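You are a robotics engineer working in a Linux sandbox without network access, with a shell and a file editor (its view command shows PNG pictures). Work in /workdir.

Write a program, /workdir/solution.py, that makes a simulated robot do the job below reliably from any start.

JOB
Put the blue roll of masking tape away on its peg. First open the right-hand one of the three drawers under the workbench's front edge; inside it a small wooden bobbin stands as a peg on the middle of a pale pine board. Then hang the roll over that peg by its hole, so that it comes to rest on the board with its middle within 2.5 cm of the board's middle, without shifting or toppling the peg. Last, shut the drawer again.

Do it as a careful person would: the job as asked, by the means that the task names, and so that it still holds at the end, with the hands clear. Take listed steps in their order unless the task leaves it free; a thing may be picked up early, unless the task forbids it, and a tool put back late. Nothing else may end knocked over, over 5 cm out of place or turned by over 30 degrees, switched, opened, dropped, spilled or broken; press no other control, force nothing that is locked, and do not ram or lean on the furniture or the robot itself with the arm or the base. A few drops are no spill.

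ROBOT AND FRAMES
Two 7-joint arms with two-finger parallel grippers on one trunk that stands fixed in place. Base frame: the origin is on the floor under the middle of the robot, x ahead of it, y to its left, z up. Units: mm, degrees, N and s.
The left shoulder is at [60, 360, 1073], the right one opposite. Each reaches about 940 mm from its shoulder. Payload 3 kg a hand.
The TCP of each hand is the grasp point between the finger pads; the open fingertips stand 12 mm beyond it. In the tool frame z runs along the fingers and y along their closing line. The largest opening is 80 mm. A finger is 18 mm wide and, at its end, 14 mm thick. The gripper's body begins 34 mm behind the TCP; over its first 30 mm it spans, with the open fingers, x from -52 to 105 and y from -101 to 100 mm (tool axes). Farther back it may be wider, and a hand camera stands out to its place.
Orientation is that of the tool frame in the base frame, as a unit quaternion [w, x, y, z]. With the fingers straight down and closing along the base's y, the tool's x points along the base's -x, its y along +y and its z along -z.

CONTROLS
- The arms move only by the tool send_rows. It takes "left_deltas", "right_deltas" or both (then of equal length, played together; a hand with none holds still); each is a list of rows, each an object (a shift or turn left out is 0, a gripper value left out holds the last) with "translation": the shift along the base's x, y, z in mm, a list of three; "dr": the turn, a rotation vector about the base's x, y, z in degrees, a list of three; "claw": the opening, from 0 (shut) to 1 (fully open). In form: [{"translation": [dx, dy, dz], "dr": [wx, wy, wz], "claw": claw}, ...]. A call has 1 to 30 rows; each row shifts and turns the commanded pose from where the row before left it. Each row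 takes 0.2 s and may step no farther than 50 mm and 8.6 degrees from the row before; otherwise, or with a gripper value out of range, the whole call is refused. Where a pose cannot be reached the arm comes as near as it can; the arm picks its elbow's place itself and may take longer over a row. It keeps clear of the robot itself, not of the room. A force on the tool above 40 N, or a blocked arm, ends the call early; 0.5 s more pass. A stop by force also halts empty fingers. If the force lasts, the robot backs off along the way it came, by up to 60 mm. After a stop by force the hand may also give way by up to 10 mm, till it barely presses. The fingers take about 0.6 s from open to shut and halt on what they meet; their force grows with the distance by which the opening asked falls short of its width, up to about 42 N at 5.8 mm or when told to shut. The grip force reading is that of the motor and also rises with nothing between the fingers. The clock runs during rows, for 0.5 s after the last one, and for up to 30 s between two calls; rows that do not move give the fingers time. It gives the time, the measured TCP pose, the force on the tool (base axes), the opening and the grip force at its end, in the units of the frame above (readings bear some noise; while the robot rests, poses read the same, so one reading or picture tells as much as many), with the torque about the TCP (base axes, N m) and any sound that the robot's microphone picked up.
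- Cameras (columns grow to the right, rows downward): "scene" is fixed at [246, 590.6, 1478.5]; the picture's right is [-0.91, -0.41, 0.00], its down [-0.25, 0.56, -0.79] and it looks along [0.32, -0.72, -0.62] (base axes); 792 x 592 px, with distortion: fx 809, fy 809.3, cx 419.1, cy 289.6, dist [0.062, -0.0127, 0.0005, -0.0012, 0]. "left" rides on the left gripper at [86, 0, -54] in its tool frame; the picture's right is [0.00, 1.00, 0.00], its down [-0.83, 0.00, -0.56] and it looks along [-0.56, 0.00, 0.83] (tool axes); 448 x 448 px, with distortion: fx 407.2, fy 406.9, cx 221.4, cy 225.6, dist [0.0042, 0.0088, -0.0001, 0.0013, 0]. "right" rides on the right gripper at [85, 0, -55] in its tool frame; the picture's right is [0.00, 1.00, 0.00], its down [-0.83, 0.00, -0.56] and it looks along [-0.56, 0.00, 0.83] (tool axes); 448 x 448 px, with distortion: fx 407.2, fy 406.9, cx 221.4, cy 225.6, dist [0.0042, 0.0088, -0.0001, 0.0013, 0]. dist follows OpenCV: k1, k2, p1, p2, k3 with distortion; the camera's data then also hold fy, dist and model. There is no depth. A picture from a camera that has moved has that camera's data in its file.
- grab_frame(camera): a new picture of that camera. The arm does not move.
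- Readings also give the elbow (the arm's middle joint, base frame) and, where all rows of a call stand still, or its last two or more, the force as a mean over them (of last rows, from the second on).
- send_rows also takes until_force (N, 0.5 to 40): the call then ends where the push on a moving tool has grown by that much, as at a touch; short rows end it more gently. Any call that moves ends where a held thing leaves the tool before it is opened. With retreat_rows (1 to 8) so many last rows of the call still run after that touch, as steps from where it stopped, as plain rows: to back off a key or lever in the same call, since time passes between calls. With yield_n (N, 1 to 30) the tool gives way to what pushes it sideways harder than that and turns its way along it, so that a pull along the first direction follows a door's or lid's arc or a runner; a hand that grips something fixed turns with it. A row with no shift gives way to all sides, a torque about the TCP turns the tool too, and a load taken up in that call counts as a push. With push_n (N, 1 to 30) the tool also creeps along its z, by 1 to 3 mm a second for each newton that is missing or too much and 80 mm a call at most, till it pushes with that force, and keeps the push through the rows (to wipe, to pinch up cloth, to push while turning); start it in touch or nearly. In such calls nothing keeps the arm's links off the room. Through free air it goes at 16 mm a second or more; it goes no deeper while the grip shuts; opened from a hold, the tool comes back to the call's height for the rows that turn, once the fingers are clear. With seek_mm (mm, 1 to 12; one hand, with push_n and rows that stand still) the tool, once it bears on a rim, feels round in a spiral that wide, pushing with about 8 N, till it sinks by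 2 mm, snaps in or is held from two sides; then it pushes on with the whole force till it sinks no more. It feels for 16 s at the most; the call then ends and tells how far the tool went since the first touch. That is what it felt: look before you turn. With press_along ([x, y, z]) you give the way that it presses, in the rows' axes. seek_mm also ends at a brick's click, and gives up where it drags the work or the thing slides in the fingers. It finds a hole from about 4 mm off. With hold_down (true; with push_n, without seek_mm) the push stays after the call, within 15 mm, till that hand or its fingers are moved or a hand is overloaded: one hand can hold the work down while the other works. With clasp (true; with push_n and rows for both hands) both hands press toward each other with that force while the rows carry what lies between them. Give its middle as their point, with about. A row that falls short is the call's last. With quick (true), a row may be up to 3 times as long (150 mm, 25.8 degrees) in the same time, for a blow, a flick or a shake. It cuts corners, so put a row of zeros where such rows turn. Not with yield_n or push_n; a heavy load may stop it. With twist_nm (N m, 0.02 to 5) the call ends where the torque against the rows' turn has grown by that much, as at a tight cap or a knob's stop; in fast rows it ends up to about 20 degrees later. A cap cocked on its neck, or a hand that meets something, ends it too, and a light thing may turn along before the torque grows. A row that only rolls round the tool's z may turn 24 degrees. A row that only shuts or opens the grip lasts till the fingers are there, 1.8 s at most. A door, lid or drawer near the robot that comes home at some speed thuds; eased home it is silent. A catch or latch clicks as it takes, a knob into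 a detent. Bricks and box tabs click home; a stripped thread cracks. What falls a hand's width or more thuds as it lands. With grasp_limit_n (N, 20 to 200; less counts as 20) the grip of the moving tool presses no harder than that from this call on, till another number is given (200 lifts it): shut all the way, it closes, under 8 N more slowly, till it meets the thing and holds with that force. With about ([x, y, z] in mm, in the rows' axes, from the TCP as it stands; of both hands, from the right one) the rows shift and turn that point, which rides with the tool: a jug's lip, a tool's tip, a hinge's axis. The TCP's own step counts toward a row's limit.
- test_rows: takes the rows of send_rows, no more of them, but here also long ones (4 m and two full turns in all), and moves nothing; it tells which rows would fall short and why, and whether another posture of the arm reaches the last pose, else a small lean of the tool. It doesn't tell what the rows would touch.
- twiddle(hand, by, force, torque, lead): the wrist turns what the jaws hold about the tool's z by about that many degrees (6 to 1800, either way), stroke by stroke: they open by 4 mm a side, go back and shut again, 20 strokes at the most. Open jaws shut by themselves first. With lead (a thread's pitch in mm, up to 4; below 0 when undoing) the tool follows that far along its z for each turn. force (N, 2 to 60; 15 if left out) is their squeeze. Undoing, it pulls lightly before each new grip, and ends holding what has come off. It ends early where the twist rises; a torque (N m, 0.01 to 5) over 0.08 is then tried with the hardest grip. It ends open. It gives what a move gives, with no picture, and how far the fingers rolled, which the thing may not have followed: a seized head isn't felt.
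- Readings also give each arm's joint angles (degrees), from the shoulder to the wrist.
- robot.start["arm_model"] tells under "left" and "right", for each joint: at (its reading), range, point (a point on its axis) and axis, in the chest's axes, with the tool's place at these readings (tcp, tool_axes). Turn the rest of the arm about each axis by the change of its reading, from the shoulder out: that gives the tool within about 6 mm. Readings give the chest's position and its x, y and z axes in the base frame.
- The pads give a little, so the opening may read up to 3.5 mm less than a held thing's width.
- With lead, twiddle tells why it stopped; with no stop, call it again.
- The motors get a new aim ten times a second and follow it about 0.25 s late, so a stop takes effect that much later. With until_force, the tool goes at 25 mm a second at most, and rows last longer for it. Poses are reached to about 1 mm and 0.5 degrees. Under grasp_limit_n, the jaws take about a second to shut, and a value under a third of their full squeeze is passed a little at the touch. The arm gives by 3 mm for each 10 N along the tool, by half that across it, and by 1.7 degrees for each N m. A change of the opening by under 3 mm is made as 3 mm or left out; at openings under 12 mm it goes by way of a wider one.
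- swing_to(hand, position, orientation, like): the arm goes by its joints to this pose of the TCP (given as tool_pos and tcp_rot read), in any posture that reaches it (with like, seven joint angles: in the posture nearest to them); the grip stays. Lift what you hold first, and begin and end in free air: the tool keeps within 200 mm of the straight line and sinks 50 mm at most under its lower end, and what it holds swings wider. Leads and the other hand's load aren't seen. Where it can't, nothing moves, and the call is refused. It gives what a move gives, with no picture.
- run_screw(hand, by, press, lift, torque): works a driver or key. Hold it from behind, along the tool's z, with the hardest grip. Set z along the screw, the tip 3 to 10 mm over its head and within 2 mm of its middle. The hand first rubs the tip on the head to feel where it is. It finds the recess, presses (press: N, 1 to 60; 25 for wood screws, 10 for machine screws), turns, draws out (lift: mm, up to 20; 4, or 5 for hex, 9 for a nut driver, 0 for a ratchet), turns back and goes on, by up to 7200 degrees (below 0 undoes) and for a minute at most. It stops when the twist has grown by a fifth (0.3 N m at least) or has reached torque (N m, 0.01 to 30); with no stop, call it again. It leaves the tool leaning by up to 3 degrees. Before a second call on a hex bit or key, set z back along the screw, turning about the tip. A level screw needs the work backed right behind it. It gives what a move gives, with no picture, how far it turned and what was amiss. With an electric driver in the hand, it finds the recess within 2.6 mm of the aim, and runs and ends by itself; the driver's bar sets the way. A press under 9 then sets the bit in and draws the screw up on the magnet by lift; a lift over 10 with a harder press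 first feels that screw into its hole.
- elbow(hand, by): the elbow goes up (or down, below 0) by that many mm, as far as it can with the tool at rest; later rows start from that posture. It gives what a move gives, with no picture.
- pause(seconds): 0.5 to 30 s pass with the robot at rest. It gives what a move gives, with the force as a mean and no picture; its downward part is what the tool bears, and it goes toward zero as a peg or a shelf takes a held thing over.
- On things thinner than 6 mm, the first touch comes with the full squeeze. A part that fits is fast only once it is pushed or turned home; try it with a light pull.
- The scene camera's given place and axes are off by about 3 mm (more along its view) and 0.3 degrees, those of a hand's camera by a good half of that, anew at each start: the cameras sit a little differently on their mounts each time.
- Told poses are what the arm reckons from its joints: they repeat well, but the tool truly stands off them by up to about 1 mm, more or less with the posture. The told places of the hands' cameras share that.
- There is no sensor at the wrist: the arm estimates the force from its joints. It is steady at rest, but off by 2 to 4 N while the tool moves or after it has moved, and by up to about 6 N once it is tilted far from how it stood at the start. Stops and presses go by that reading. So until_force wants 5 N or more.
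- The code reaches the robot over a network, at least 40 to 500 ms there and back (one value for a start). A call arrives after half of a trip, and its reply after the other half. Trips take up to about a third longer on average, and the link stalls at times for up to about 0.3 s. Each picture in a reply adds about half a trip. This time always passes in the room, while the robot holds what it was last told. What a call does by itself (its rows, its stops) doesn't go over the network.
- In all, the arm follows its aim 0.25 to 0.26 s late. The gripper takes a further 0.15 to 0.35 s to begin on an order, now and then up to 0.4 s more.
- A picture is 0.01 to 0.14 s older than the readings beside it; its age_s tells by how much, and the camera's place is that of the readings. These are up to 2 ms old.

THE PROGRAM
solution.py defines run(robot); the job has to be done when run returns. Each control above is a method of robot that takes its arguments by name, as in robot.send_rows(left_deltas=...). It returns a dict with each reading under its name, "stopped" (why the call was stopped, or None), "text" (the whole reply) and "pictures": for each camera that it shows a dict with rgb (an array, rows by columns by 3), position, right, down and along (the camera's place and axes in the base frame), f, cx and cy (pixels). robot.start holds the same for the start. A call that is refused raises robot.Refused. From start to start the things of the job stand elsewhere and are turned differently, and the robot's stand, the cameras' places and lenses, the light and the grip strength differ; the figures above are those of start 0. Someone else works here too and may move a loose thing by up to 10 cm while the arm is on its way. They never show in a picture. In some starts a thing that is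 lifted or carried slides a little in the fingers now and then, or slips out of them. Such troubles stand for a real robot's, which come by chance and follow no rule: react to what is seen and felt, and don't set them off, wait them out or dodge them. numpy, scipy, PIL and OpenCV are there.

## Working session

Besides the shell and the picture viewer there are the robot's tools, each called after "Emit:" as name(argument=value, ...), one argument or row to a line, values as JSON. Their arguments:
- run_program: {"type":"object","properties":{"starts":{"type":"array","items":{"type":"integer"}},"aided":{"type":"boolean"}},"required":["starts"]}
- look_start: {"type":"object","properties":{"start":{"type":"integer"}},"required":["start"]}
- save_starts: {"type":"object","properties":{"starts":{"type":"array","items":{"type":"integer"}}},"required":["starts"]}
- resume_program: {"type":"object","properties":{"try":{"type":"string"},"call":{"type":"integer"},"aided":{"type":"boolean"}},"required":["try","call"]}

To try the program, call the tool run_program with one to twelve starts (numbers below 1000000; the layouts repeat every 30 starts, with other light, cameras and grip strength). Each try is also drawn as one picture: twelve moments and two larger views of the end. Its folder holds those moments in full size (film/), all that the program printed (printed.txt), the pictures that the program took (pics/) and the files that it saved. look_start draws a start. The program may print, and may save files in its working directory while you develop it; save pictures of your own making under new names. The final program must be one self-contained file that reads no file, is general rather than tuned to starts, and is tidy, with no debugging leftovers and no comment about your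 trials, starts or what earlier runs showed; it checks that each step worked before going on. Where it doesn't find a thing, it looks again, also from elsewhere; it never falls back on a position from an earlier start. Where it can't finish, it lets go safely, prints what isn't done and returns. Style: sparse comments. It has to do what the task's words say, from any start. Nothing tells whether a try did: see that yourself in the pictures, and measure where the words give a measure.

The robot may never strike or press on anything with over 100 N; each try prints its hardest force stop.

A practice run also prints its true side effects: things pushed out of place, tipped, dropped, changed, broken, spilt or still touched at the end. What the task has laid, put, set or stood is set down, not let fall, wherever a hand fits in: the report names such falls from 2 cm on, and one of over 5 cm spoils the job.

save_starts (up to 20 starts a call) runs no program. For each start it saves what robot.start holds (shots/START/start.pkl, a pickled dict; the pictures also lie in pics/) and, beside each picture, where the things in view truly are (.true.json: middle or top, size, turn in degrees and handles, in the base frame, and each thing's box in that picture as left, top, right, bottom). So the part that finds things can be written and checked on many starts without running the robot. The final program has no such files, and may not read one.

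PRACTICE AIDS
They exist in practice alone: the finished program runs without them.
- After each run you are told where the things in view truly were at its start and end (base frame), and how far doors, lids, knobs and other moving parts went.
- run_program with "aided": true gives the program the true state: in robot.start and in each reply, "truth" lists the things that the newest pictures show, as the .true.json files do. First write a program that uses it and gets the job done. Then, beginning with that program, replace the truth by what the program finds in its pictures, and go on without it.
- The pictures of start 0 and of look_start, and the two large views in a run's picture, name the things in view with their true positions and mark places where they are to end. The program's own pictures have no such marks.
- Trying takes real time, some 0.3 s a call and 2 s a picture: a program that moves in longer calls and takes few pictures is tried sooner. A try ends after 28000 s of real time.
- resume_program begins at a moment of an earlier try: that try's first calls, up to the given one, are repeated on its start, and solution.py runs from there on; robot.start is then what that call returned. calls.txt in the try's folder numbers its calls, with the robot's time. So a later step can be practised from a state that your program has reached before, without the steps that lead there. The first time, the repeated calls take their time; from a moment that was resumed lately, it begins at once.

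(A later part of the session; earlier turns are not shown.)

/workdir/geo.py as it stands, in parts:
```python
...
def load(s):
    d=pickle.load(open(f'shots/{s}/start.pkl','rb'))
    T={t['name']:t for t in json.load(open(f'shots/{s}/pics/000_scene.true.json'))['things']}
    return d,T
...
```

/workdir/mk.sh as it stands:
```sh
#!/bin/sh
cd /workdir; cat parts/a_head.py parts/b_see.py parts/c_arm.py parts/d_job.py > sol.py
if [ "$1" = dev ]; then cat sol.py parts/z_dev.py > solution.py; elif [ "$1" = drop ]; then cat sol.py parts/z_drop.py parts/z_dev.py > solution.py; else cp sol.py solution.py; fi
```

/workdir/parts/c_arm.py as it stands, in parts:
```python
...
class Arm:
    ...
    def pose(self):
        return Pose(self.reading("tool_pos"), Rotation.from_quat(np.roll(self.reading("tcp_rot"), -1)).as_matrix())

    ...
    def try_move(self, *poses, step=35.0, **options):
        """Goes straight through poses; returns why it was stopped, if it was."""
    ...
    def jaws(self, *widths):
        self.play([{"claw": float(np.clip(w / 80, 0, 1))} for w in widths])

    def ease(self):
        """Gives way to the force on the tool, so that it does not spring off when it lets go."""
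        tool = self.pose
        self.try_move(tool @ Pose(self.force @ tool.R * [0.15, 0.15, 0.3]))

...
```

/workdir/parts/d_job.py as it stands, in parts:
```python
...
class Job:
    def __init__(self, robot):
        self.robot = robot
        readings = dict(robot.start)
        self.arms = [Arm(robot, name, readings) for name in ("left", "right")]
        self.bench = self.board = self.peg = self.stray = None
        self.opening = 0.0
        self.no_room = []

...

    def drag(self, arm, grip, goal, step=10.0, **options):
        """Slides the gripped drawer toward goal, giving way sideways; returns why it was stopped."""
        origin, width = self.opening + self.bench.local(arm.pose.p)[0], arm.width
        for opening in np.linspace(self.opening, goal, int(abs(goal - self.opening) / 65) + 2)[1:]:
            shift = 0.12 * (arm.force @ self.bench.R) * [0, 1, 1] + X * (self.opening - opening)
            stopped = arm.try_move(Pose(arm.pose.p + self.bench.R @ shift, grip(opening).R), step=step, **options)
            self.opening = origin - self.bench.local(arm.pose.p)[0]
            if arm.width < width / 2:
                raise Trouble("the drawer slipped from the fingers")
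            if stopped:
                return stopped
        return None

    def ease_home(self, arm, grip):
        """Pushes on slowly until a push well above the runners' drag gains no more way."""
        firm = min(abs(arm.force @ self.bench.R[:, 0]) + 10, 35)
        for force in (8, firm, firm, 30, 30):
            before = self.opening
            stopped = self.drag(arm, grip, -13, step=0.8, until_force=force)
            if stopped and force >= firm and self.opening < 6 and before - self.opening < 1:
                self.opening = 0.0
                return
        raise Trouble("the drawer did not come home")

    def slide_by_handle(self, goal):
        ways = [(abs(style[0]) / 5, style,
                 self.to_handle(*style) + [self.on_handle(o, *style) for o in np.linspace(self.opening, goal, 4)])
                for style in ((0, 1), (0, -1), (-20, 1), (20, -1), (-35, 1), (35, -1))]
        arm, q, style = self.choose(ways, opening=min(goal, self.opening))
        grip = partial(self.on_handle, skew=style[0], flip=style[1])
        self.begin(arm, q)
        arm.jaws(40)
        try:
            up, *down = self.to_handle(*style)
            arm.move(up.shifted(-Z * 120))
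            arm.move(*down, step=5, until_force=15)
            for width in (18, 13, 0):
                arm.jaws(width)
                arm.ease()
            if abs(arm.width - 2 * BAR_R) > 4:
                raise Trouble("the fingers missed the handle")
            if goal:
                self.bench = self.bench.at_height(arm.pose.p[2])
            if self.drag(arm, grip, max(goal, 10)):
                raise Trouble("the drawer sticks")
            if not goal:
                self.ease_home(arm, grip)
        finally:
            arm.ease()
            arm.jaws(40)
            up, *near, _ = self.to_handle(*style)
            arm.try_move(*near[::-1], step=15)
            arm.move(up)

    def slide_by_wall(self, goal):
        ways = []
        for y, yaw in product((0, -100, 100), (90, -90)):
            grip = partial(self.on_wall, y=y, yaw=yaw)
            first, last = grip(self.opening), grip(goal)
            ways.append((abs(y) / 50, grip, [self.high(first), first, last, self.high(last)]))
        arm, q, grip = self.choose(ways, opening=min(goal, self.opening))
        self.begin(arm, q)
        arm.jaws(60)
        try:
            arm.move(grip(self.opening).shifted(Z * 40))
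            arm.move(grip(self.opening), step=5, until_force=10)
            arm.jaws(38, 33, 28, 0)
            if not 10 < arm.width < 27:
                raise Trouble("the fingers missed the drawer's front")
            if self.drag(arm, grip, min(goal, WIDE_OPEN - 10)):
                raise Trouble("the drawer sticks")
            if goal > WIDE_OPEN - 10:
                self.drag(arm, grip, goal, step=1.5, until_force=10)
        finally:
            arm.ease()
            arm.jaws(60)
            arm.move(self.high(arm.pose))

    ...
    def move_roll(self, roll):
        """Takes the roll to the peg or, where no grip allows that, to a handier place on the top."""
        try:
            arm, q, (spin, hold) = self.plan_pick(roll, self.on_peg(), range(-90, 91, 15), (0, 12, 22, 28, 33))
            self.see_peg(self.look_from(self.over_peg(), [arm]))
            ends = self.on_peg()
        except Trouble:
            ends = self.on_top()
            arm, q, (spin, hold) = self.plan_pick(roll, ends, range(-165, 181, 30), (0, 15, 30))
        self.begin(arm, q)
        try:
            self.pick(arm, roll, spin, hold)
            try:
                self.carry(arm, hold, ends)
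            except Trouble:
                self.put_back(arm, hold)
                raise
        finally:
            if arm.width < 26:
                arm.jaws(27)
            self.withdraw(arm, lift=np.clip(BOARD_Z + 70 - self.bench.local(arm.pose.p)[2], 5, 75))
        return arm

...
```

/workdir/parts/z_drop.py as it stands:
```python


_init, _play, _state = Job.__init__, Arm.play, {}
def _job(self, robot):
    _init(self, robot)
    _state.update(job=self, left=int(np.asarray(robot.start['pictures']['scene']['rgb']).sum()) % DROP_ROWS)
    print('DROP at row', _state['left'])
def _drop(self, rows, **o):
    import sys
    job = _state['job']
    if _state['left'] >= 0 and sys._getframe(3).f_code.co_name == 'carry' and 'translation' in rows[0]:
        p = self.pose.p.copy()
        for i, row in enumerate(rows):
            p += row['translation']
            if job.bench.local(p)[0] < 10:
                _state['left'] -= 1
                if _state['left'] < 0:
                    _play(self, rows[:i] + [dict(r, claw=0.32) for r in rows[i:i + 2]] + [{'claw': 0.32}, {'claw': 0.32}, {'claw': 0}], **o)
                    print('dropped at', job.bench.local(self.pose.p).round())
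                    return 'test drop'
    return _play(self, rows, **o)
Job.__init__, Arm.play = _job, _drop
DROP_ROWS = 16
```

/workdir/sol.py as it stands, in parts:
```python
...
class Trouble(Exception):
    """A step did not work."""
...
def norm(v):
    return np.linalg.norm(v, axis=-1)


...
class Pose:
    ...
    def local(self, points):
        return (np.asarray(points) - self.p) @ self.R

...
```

```bash
cd /workdir && grep -m1 -B12 -A14 "passed its limit" runs/009_start19/moves.txt | sed 's/stops so far.*//; s/the commanded pose.*//' | cut -c1-230; grep -c thud runs/009*/moves.txt
```

```text
105.2 right pick<move_roll [790.7 -67.6 924.2] F [-0.9  1.4 -1.7] w 42.0 q [  9.  49.  20.  72. -25.  52.  37.] 
   picture 10 pick right tape [798.0, -113.0, 880.0] 0 drawer 357.6 peg [439.0, -58.0, 726.0]
   find_roll [ 797.3 -115.7  877.4] yaw -1.7 tilt 0.0 (0.7 s)
108.3 right pick<move_roll [798.7 -68.8 883.8] F [-0.5  0.6 -0.1] w 42.0 q [ 10.  54.  19.  69. -26.  50.  37.] 
109.5 right jaws<pick [798.6 -68.9 883.8] F [-0.8  0.4 -0.2] w 19.0 q [ 10.  54.  19.  69. -26.  50.  37.] 
   picture 11 check_hold right tape [798.0, -115.0, 880.0] 0 drawer 357.6 peg [439.0, -58.0, 726.0]
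   find_held_roll [ 796.8 -117.5  877.7] yaw -2.0 tilt 0.6 (0.1 s)
   check_hold [  1.4 -48.7   6.1] yaw 0.2 tilt 167.8 (0.1 s)
   plan_carry [439.9  -3.4 724.1] yaw -1.7 tilt 167.8 (0.0 s)
110.7 right carry<move_roll [799.2 -68.5 907.7] F [0.4 0.1 0. ] w 1.0 q [ 10.  52.  19.  69. -25.  52.  36.] 
   check_hold FAILED (0.0 s)
   check_hold FAILED (0.0 s)
111.4 right jaws<move_roll [798.1 -68.6 906.1] F [-0.3  1.  -1.9] w 0.0 q [ 10.  52.  19.  69. -25.  52.  36.] stopped in row 1 (right hand): the force on the tool passed its limit at 40 N (the readings are from after the stop); 
112.2 right withdraw<move_roll [798.2 -68.7 911.3] F [ 1.4  0.3 -3.9] w 0.0 q [ 10.  51.  19.  70. -25.  52.  36.]  
113.9 right withdraw<move_roll [ 797.7  -68.4 1054.6] F [-0.4 -0.8 -1.1] w 0.0 q [ 11.  44.  20.  60. -21.  68.  32.]  
117.1 right park<begin [ 399.9 -499.7 1130.3] F [ 0.2  0.2 -2.2] w 0.0 q [-22. -34.   0. 143.  -0.  72. -22.]  
120.0 left begin<hang_roll [ 363.   -59.1 1055.2] F [ 0.   2.6 -1. ] w 39.8 q [ 48.  -4.   6. 126.   0.  58.  52.]  
121.4 left hang_roll [363.1 -58.6 917.3] F [ 0.  -0.7 -0.5] w 39.8 q [ 53.   8.   1. 134.  -0.  38.  52.]  
   picture 12 hang_roll left tape [795.0, -111.0, 880.0] 0 drawer 357.6 peg [439.0, -58.0, 726.0]
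123.3 left withdraw<hang_roll [ 363.4  -57.7 1055.5] F [-0.4  0.3 -2.1] w 39.8 q [ 52.  -4.   2. 126.   0.  59.  52.]  
   find_roll None (0.0 s)
   find_board [438.9 -58.  706.4] yaw -1.8 tilt 0.0 (0.5 s)
   find_peg [439.4 -57.9 706.4] yaw -1.8 tilt 0.0 (0.1 s)
   picture 13 locate_roll scene tape [795.0, -111.0, 880.0] 0 drawer 357.6 peg [439.0, -58.0, 726.0]
   find_roll None (0.0 s)
126.1 left begin<locate_roll [ 520.1   46.9 1054.9] F [ 0.1  1.5 -0.7] w 39.8 q [ 41.  -2.  -6. 125.  -7.  48.  38.]  
127.8 left locate_roll<hang_roll [ 521.4   47.7 1114.5] F [ 0.5 -0.1 -1.4] w 39.8 q [ 41.  -4.  -5. 120.  -8.  57.  38.]  
runs/009_start19/moves.txt:0
runs/009_start20/moves.txt:0
runs/009_start21/moves.txt:1
runs/009_start22/moves.txt:0
runs/009_start25/moves.txt:0
runs/009_start27/moves.txt:0
runs/009_start28/moves.txt:0
runs/009_start9/moves.txt:0
```

```bash
cd /workdir && sed 's/stops so far.*//; s/the commanded pose.*//' runs/009_start27/moves.txt | cut -c1-230 | tail -78
```

```text
124.1 right jaws<move_roll [561.4  10.6 714.5] F [-0.5 -0.4  1.2] w 26.9 q [ 28.  48.   3. 109. -70.   6.  79.] 
126.1 right withdraw<move_roll [560.5  10.6 765.3] F [0.4 1.1 0.2] w 26.9 q [ 23.  40.   8. 115. -64.  10.  72.] 
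128.9 right withdraw<move_roll [ 535.5   11.  1043.6] F [0.9 0.6 0.8] w 26.9 q [  5.   4.  34. 125. -16.  33.  32.] 
130.7 right begin<hang_roll [ 508.4  -38.4 1043.6] F [ 1.  -0.3 -1.2] w 26.9 q [ 28.   2.   8. 120.  -0.  58.  38.] 
132.0 right hang_roll [508.5 -37.8 907.6] F [-0.1  0.6  1.1] w 26.9 q [ 35.  14.   1. 126.  -0.  39.  38.] 
   picture 16 hang_roll right tape [577.0, -34.0, 708.0] 0 drawer 357.8 peg [583.0, -40.0, 714.0]
133.9 right withdraw<hang_roll [ 508.2  -38.2 1044.2] F [ 0.  -0.7 -0.5] w 26.9 q [ 34.   2.   1. 120.   0.  58.  38.] 
   find_roll [579.4 -34.2 708.4] yaw -2.3 tilt 0.0 (0.5 s)
   find_peg [583.7 -41.2 692.4] yaw -2.7 tilt 0.0 (0.1 s)
137.0 right begin<slide_by_wall [ 300.    82.3 1044.3] F [ 0.3 -0.5 -0.5] w 26.9 q [ 57.  -6.   4. 130.   0.  56. -27.] 
138.2 right jaws<slide_by_wall [ 300.2   82.1 1044.2] F [ 0.3 -0.6 -0.5] w 59.8 q [ 57.  -6.   4. 130.   0.  56. -27.] 
140.2 right slide_by_wall<slide_to [300.6  82.  809.2] F [0.  1.  0.1] w 59.8 q [ 60.  21.   2. 136.  -2.  23. -25.] 
142.3 right slide_by_wall<slide_to [300.9  81.6 770.5] F [0.  0.1 1.1] w 59.8 q [ 59.  27.   2. 135.  -2.  18. -25.] 
144.1 right jaws<slide_by_wall [300.7  81.5 770.5] F [ 0.2 -0.1  0.7] w 22.1 q [ 59.  27.   2. 135.  -2.  18. -25.] 
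146.1 right drag<slide_by_wall [354.2  79.1 770.4] F [-18.9  -2.9   3.2] w 22.1 q [ 54.  30.   2. 130.  -2.  21. -30.] 
148.1 right drag<slide_by_wall [422.7  76.2 770.3] F [-17.8  -1.    2.5] w 22.1 q [ 50.  34.   1. 121.  -1.  25. -37.] 
150.0 right drag<slide_by_wall [483.4  73.6 770.2] F [-17.6  -2.2   4.1] w 22.1 q [ 45.  38.   1. 113.  -1.  30. -41.] 
150.8 right ease<slide_by_wall [483.5  73.6 770.3] F [-10.    0.7  -0.5] w 22.1 q [ 45.  38.   1. 113.  -1.  30. -41.] 
152.8 right jaws<slide_by_wall [483.5  73.6 770.2] F [0.2 0.4 0.5] w 60.0 q [ 45.  38.   1. 113.  -1.  29. -41.] 
155.0 right slide_by_wall<slide_to [ 488.3   72.6 1045.5] F [ 0.2 -0.5 -0.4] w 60.0 q [ 42.  11.   4. 108.  -1.  60. -42.] 
157.7 right begin<slide_by_handle [ 411.    77.7 1044. ] F [-0.8  0.5  2.5] w 60.0 q [ 56.  -1.   6. 133. -77.  49.  29.] 
158.9 right jaws<slide_by_handle [ 411.    77.6 1044. ] F [-0.7  0.5  2.5] w 40.0 q [ 56.  -1.   6. 133. -77.  49.  29.] 
160.3 right slide_by_handle<slide_to [411.9  77.5 924.1] F [-1.   0.4  2.5] w 40.0 q [ 63.  13.  -2. 132. -89.  47.  47.] 
166.8 right slide_by_handle<slide_to [412.4  77.6 776.9] F [-0.6  1.6  3.6] w 40.0 q [  63.   35.   -2.  124. -100.   48.   65.] 
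170.4 right slide_by_handle<slide_to [436.6  75.2 716. ] F [-1.1  0.5  1.5] w 40.0 q [  61.   45.   -2.  117. -105.   48.   69.] 
171.6 right jaws<slide_by_handle [436.9  76.5 715.8] F [-0.6  0.1  1.8] w 17.9 q [  61.   45.   -2.  117. -105.   48.   69.] 
172.4 right ease<slide_by_handle [436.   76.6 715.9] F [-0.4  0.4  1.8] w 17.9 q [  61.   45.   -2.  117. -105.   48.   69.] 
173.6 right jaws<slide_by_handle [436.2  76.  716.9] F [-0.6  1.4  2.4] w 13.1 q [  61.   45.   -2.  117. -105.   48.   69.] 
174.3 right ease<slide_by_handle [436.1  76.  716.9] F [-0.4  1.5  2.6] w 13.1 q [  61.   45.   -2.  117. -105.   48.   69.] 
175.5 right jaws<slide_by_handle [437.   75.8 717.8] F [-0.1  1.6  5.4] w 9.8 q [  61.   45.   -2.  117. -105.   48.   69.] 
176.3 right ease<slide_by_handle [437.   75.8 717.8] F [2.1 1.  2.4] w 9.8 q [  61.   45.   -2.  117. -104.   48.   69.] 
178.1 right drag<slide_by_handle [481.3  74.  717.9] F [-19.   -5.9   8.1] w 9.8 q [  58.   47.   -4.  112. -107.   44.   66.] 
180.0 right drag<slide_by_handle [548.   71.1 717.6] F [-18.1  -3.    4.3] w 9.8 q [  55.   51.   -7.  104. -110.   41.   65.] 
181.8 right drag<slide_by_handle [603.2  68.9 716.4] F [-18.4  -2.7   4.6] w 9.9 q [  60.   62.  -12.   96. -116.   59.   74.] 
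187.5 right drag<ease_home [618.7  69.9 715.8] F [-1.1  0.8  2.4] w 9.8 q [  60.   64.  -13.   93. -117.   62.   75.] stopped in row 26 (right hand): the force on the tool changed by as much as was asked; 
190.1 right drag<ease_home [618.8  69.9 715.8] F [-18.7  -5.4   9.4] w 9.8 q [  60.   64.  -13.   93. -117.   62.   75.] 
192.7 right drag<ease_home [619.   69.9 715.9] F [-33.4  -7.6  12.6] w 9.9 q [  60.   65.  -13.   92. -116.   62.   75.] 
193.8 right drag<ease_home [633.4  67.7 717.6] F [-1.   2.8  3.6] w 0.0 q [  59.   66.  -13.   90. -116.   62.   75.] stopped in row 3 (right hand): the held thing left the tool; 
194.6 right ease<slide_by_handle [632.6  67.6 717.7] F [-0.5  1.5  3.2] w 0.0 q [  59.   66.  -13.   90. -116.   62.   75.] 
195.8 right jaws<slide_by_handle [631.4  67.9 716.6] F [-4.6  0.7  0.1] w 39.5 q [  59.   66.  -13.   91. -116.   62.   75.] 
197.7 right slide_by_handle<slide_to [563.7  72.1 718.3] F [0.1 1.4 2. ] w 40.0 q [  56.   53.   -8.  102. -112.   47.   68.] 
200.3 right slide_by_handle<slide_to [ 563.    70.1 1044.7] F [-1.1 -0.1  1.7] w 40.0 q [ 54.  12.  -7. 118. -93.  42.  32.] 
203.3 right begin<check_opening [ 486.6  -75.7 1043.9] F [ 1.  -0.4 -0.5] w 40.0 q [ 42.  -4.  -9. 128.  -1.  56. -53.] 
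204.1 right check_opening<slide_to [ 485.7  -75.5 1043.9] F [ 0.8 -0.5 -0.1] w 40.0 q [ 42.  -4.  -9. 128.  -1.  56. -53.] 
   picture 17 check_opening right tape [934.0, -49.0, 708.0] 0 drawer -0.0 peg [940.0, -56.0, 714.0]
   find_opening -0.42624135290626364 (0.2 s)
205.4 right begin<check_opening [ 488.1  -25.9 1043.8] F [-0.5 -0.4  0.3] w 40.0 q [ 44.   1.  -6. 122.   0.  57. -50.] 
206.2 right check_opening<slide_to [ 487.8  -26.2 1043.9] F [-0.1 -1.   0.4] w 40.0 q [ 44.   1.  -6. 122.   0.  57. -50.] 
   picture 18 check_opening right tape [934.0, -49.0, 708.0] 0 drawer -0.0 peg [940.0, -56.0, 714.0]
   find_opening 2.373155807141048 (0.2 s)
209.2 right begin<slide_by_handle [ 539.6   72.1 1043.8] F [-1.2 -0.1  1.3] w 40.0 q [ 53.  10.  -5. 120. -81.  39.  23.] 
210.0 right jaws<slide_by_handle [ 539.8   71.8 1043.9] F [-1.3 -0.1  1.3] w 40.0 q [ 53.  10.  -5. 120. -81.  39.  23.] 
211.4 right slide_by_handle<slide_to [540.   72.7 924.4] F [-0.6  0.2  2.8] w 40.0 q [ 53.  22.  -6. 118. -94.  38.  41.] 
218.0 right slide_by_handle<slide_to [540.5  72.5 777. ] F [-0.4  1.   2.3] w 40.0 q [  53.   42.   -5.  110. -106.   40.   58.] 
223.9 right slide_by_handle<slide_to [609.6  68.9 718.4] F [-1.2  1.1  2.2] w 40.0 q [  59.   63.  -11.   95. -118.   64.   75.] 
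225.1 right jaws<slide_by_handle [609.9  69.4 718.5] F [-0.9  1.1  2.1] w 17.9 q [  59.   63.  -11.   95. -118.   64.   74.] 
225.9 right ease<slide_by_handle [609.9  69.4 718.5] F [-0.8  1.2  2. ] w 17.9 q [  59.   63.  -11.   95. -118.   64.   74.] 
226.9 right jaws<slide_by_handle [609.9  69.4 718.5] F [-0.9  1.2  2.1] w 13.0 q [  59.   63.  -11.   95. -118.   64.   74.] 
227.8 right ease<slide_by_handle [608.8  69.6 718.5] F [-1.7  1.   2. ] w 13.0 q [  59.   63.  -11.   95. -118.   64.   75.] 
229.7 right jaws<slide_by_handle [608.4  69.6 717.3] F [-3.9  0.3 -1.2] w 9.8 q [  59.   63.  -10.   95. -118.   63.   75.] 
230.5 right ease<slide_by_handle [608.4  69.6 717.3] F [-0.8  3.  -5.2] w 9.9 q [  59.   63.  -10.   95. -118.   63.   75.] 
231.3 right drag<slide_by_handle [608.2  69.6 717.6] F [14.7  4.1 -9.5] w 9.9 q [  58.   62.  -10.   96. -117.   61.   74.] 
234.4 right drag<ease_home [608.1  69.6 717.4] F [-4.7 -1.9  0.6] w 9.9 q [  58.   62.  -10.   95. -118.   62.   74.] stopped in row 13 (right hand): the force on the tool changed by as much as was asked; 
239.0 right drag<ease_home [614.7  71.9 716.4] F [-23.7  -4.5   2. ] w 9.9 q [  58.   64.  -11.   93. -117.   64.   74.] 
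242.0 right drag<ease_home [618.9  72.8 716.1] F [-33.5  -5.    2. ] w 9.9 q [  58.   64.  -11.   92. -118.   64.   74.] 
243.9 right drag<ease_home [633.6  70.5 721.9] F [-5.6 -2.2  1.8] w 0.0 q [  57.   65.  -11.   91. -118.   63.   74.] stopped in row 7 (right hand): the force on the tool passed its limit at 86 N (the readings are from after the s
245.4 right ease<slide_by_handle [631.4  69.4 718.4] F [-1.   1.8  3. ] w 0.0 q [  57.   65.  -11.   91. -118.   63.   74.]  
247.6 right jaws<slide_by_handle [631.6  70.5 718.4] F [-1.   1.9  2.7] w 40.0 q [  57.   65.  -11.   91. -118.   63.   74.]  
249.4 right slide_by_handle<slide_to [565.5  70.7 717.8] F [-0.5  1.   2.3] w 40.0 q [  54.   54.   -6.  102. -114.   48.   68.]  
251.9 right slide_by_handle<slide_to [ 565.8   70.4 1042.9] F [0.  1.6 1.6] w 40.0 q [ 52.  13.  -5. 118. -94.  43.  33.]  
255.0 right begin<check_opening [ 486.1  -75.6 1044. ] F [0.3 0.2 0. ] w 40.0 q [ 41.  -4.  -7. 128.  -1.  57. -53.]  
255.8 right check_opening<slide_to [ 486.3  -75.5 1043.9] F [ 0.4  0.3 -0.1] w 40.0 q [ 41.  -4.  -7. 128.  -1.  57. -53.]  
   picture 19 check_opening right tape [934.0, -49.0, 708.0] 0 drawer -0.0 peg [940.0, -56.0, 714.0]
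   find_opening -0.2123750733440716 (0.2 s)
257.0 right begin<check_opening [ 488.1  -25.5 1043.9] F [-0.6  0.7 -0.3] w 40.0 q [ 42.   1.  -4. 122.   0.  58. -50.]  
257.8 right check_opening<slide_to [ 488.1  -26.  1044. ] F [-0.4  0.3 -0.2] w 40.0 q [ 42.   1.  -4. 122.   0.  58. -50.]  
   picture 20 check_opening right tape [934.0, -49.0, 708.0] 0 drawer -0.0 peg [940.0, -56.0, 714.0]
   find_opening 0.12120960774217461 (0.2 s)
```

```bash
cd /workdir && cat > fr.py <<'E'
import pickle,glob,re,sys,numpy as np
for d in sorted(glob.glob(sys.argv[1])):
    L=open(d+'/moves.txt').read().split('\n')
    F=[np.linalg.norm([float(x) for x in re.search(r'F \[([^]]*)\]',l).group(1).split()][:2]) for l in L if 'drag<slide_by_wall' in l]
    log=pickle.load(open(d+'/log.pkl','rb'))
    g=[(e[1][0],e[4][e[1]+'_gripper_force']) for e in log if e[0]=='check_hold']
    print(d,'drag %.1f'%np.mean(F),g[:1],g[-1:])
E
python fr.py 'runs/00[789]*'
```

```text
runs/007_start23 drag 8.9 [('l', 35.0)] [('l', 35.0)]
runs/007_start26 drag 11.0 [] []
runs/007_start4 drag 9.1 [] []
runs/008_start10 drag 15.8 [('l', 39.5)] [('l', 38.3)]
runs/008_start11 drag 17.1 [('l', 44.2)] [('l', 43.8)]
runs/008_start12 drag 16.9 [('l', 38.4)] [('l', 39.1)]
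runs/008_start13 drag 11.9 [('l', 44.0)] [('l', 43.6)]
runs/008_start14 drag 9.6 [('r', 35.2)] [('r', 35.6)]
runs/008_start15 drag 18.5 [('l', 38.0)] [('l', 38.1)]
runs/008_start16 drag 9.9 [('r', 42.1)] [('r', 42.5)]
runs/008_start18 drag 15.7 [('l', 30.0)] [('l', 30.3)]
runs/008_start26 drag 9.7 [('r', 43.8)] [('r', 43.8)]
runs/008_start4 drag 9.3 [('l', 42.0)] [('l', 42.0)]
runs/008_start6 drag 11.2 [('l', 38.8)] [('l', 39.4)]
runs/008_start9 drag 9.5 [('r', 34.4)] [('r', 35.1)]
runs/009_start19 drag 14.8 [('r', 29.7)] [('r', 30.3)]
runs/009_start20 drag 11.2 [('l', 30.2)] [('l', 30.0)]
runs/009_start21 drag 14.9 [('l', 36.3)] [('l', 35.9)]
runs/009_start22 drag 15.6 [('l', 41.8)] [('l', 41.8)]
runs/009_start25 drag 16.0 [('r', 43.9)] [('r', 43.9)]
runs/009_start27 drag 17.9 [('r', 27.2)] [('r', 26.8)]
runs/009_start28 drag 16.9 [('l', 43.1)] [('l', 43.1)]
runs/009_start9 drag 11.0 [('l', 34.8)] [('l', 35.2)]
```

View /workdir/runs/009_start27/film.png

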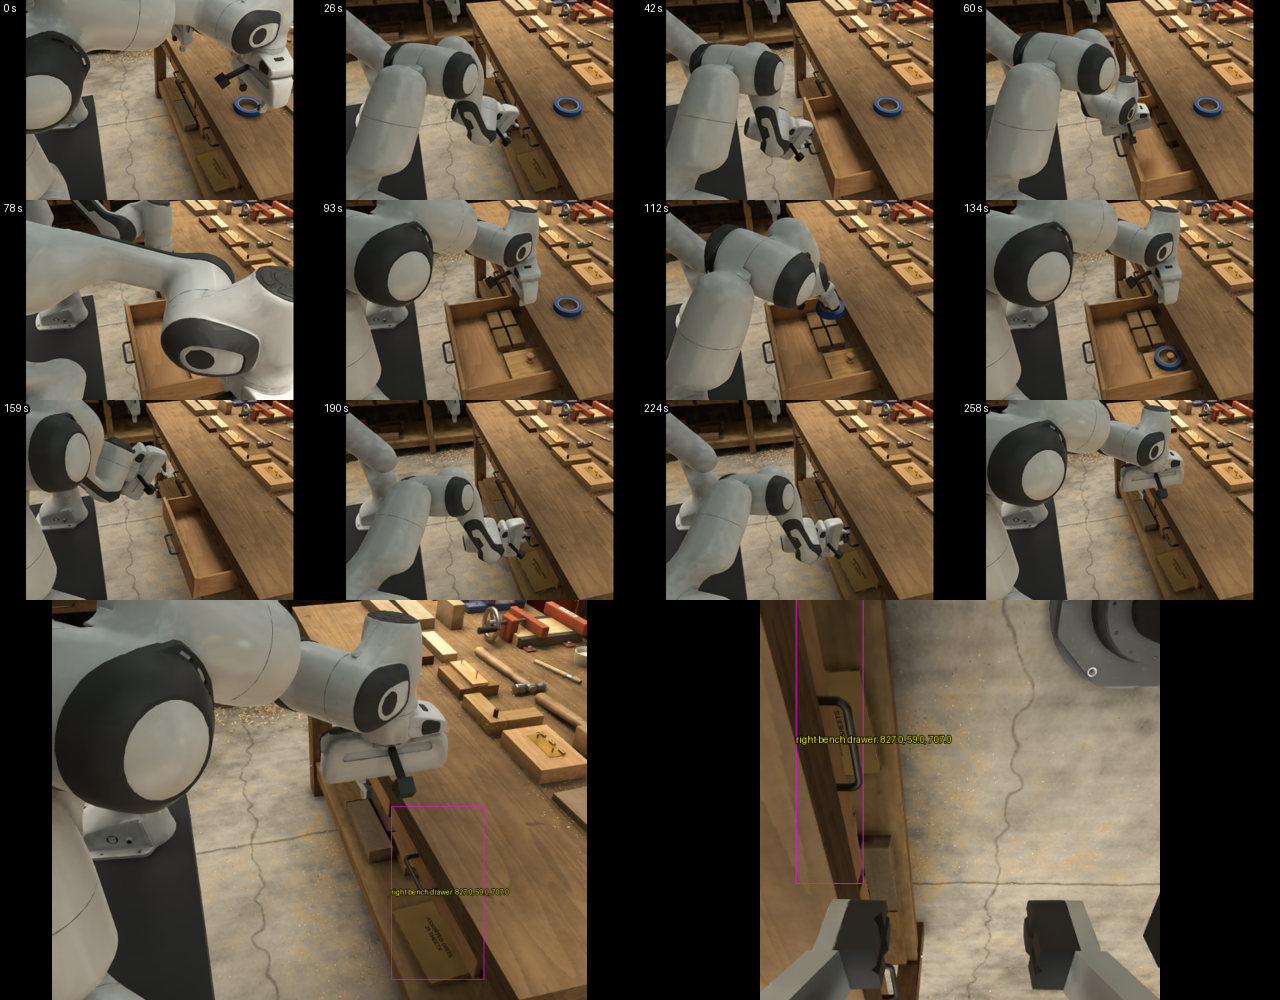

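```bash
cd /workdir && for d in runs/00[89]_*; do echo $d $(grep "drag<ease_home" $d/moves.txt | sed 's/ w .*//' | cut -d' ' -f4- | sed 's/F.*//' | tr '\n' ' '); done
python - <<'E'
p='/workdir/parts/d_job.py'; s=open(p).read()
old=s[s.index("    def drag(self"):s.index("    def slide_by_handle")]
new='''    def drag(self, arm, grip, goal, step=10.0, **options):
        """Slides the gripped drawer toward goal, giving way sideways; returns why it was stopped."""
        origin, width = self.opening + self.bench.local(arm.pose.p)[0], arm.width
        for opening in np.linspace(self.opening, goal, int(abs(goal - self.opening) / 65) + 2)[1:]:
            shift = 0.12 * (arm.force @ self.bench.R) * [0, 1, 1] + X * (self.opening - opening)
            stopped = arm.try_move(Pose(arm.pose.p + self.bench.R @ shift, grip(opening).R), step=step, **options)
            self.opening = origin - self.bench.local(arm.pose.p)[0]
            if arm.width < width / 2:
                raise Trouble("the drawer slipped from the fingers")
            if stopped:
                return stopped
            if abs(shift[0]) > 30:
                self.friction = abs(arm.force @ self.bench.R @ X)
        return None

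    def creep(self, arm, grip, goal):
        """Slides the drawer slowly toward goal, until that takes clearly more force than the runners do."""
        applied = np.sign(goal - self.opening) * arm.force @ self.bench.R @ X
        step = max(0.8, abs(goal - self.opening) / 28)
        self.drag(arm, grip, goal, step, until_force=float(np.clip(self.friction + 8 - applied, 5, 40)))

'''
s=s.replace(old,new)
s=s.replace("""                self.ease_home(arm, grip)
""","""                self.creep(arm, grip, -13)
                if self.opening > 5:
                    raise Trouble("the drawer did not come home")
                self.opening = 0.0
""")
s=s.replace("self.drag(arm, grip, goal, step=1.5, until_force=10)","self.creep(arm, grip, goal)")
s=s.replace("        self.opening = 0.0\n        self.no_room","        self.opening, self.friction = 0.0, 20.0\n        self.no_room")
s=s.replace("            if arm.width < 26:\n","            if 5 < arm.width < 26:\n")
s=s.replace("""            for width in (18, 13, 0):
                arm.jaws(width)
                arm.ease()
""","""            for width in (18, 13):
                arm.jaws(width)
                arm.ease()
            arm.jaws(0)
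""")
open(p,'w').write(s)
p='/workdir/parts/c_arm.py'; s=open(p).read()
s=s.replace('''        """Gives way to the force on the tool, so that it does not spring off when it lets go."""
        tool = self.pose
        self.try_move(tool @ Pose(self.force @ tool.R * [0.15, 0.15, 0.3]))''','''        """Gives way to the force on the tool."""
        if norm(self.force) > 7:
            self.try_move(self.pose @ Pose(self.force @ self.pose.R * [0.15, 0.15, 0.3]))''')
open(p,'w').write(s)
E
./mk.sh drop
```

```text
runs/008_start10 [610.9 43.1 722.9] [611. 43.1 722.9]
runs/008_start11 [662. 24.8 724.9] [662.2 24.8 725. ]
runs/008_start12 [603.4 -35.1 719.8] [603.6 -35.1 719.8]
runs/008_start13 [623.4 114.9 727. ] [623.4 114.9 727. ]
runs/008_start14 [639.1 26.8 730.6] [639.1 26.8 730.6]
runs/008_start15 [641.6 66.6 731. ] [641.8 66.6 731. ]
runs/008_start16 [688.5 112.7 728.8] [688.5 112.8 728.8]
runs/008_start18 [635.1 90.4 731.7] [635.2 90.4 731.8]
runs/008_start26 [662.7 -1.4 716.6] [662.7 -1.4 716.6]
runs/008_start4 [630.2 -57.4 713.2] [630.4 -57.4 713.1]
runs/008_start6 [563.6 85.4 731.9] [563.7 85.5 731.9]
runs/008_start9
runs/009_start19 [602.4 44.8 728.6] [602.5 44.8 728.7]
runs/009_start20 [625.6 -6.3 713.3] [625.7 -6.3 713.2]
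runs/009_start21 [603.3 -10.6 712.8] [603.4 -10.6 712.7]
runs/009_start22 [577.9 4.2 723.9] [577.9 4.2 723.9]
runs/009_start25 [607.6 32.6 722.3] [607.7 32.6 722.3]
runs/009_start27 [618.7 69.9 715.8] [618.8 69.9 715.8] [619. 69.9 715.9] [633.4 67.7 717.6] [608.1 69.6 717.4] [614.7 71.9 716.4] [618.9 72.8 716.1] [633.6 70.5 721.9]
runs/009_start28 [650.6 46.3 719.4] [650.8 46.3 719.5]
runs/009_start9 [659.9 -22.8 719.2] [660. -22.8 719.2]
```

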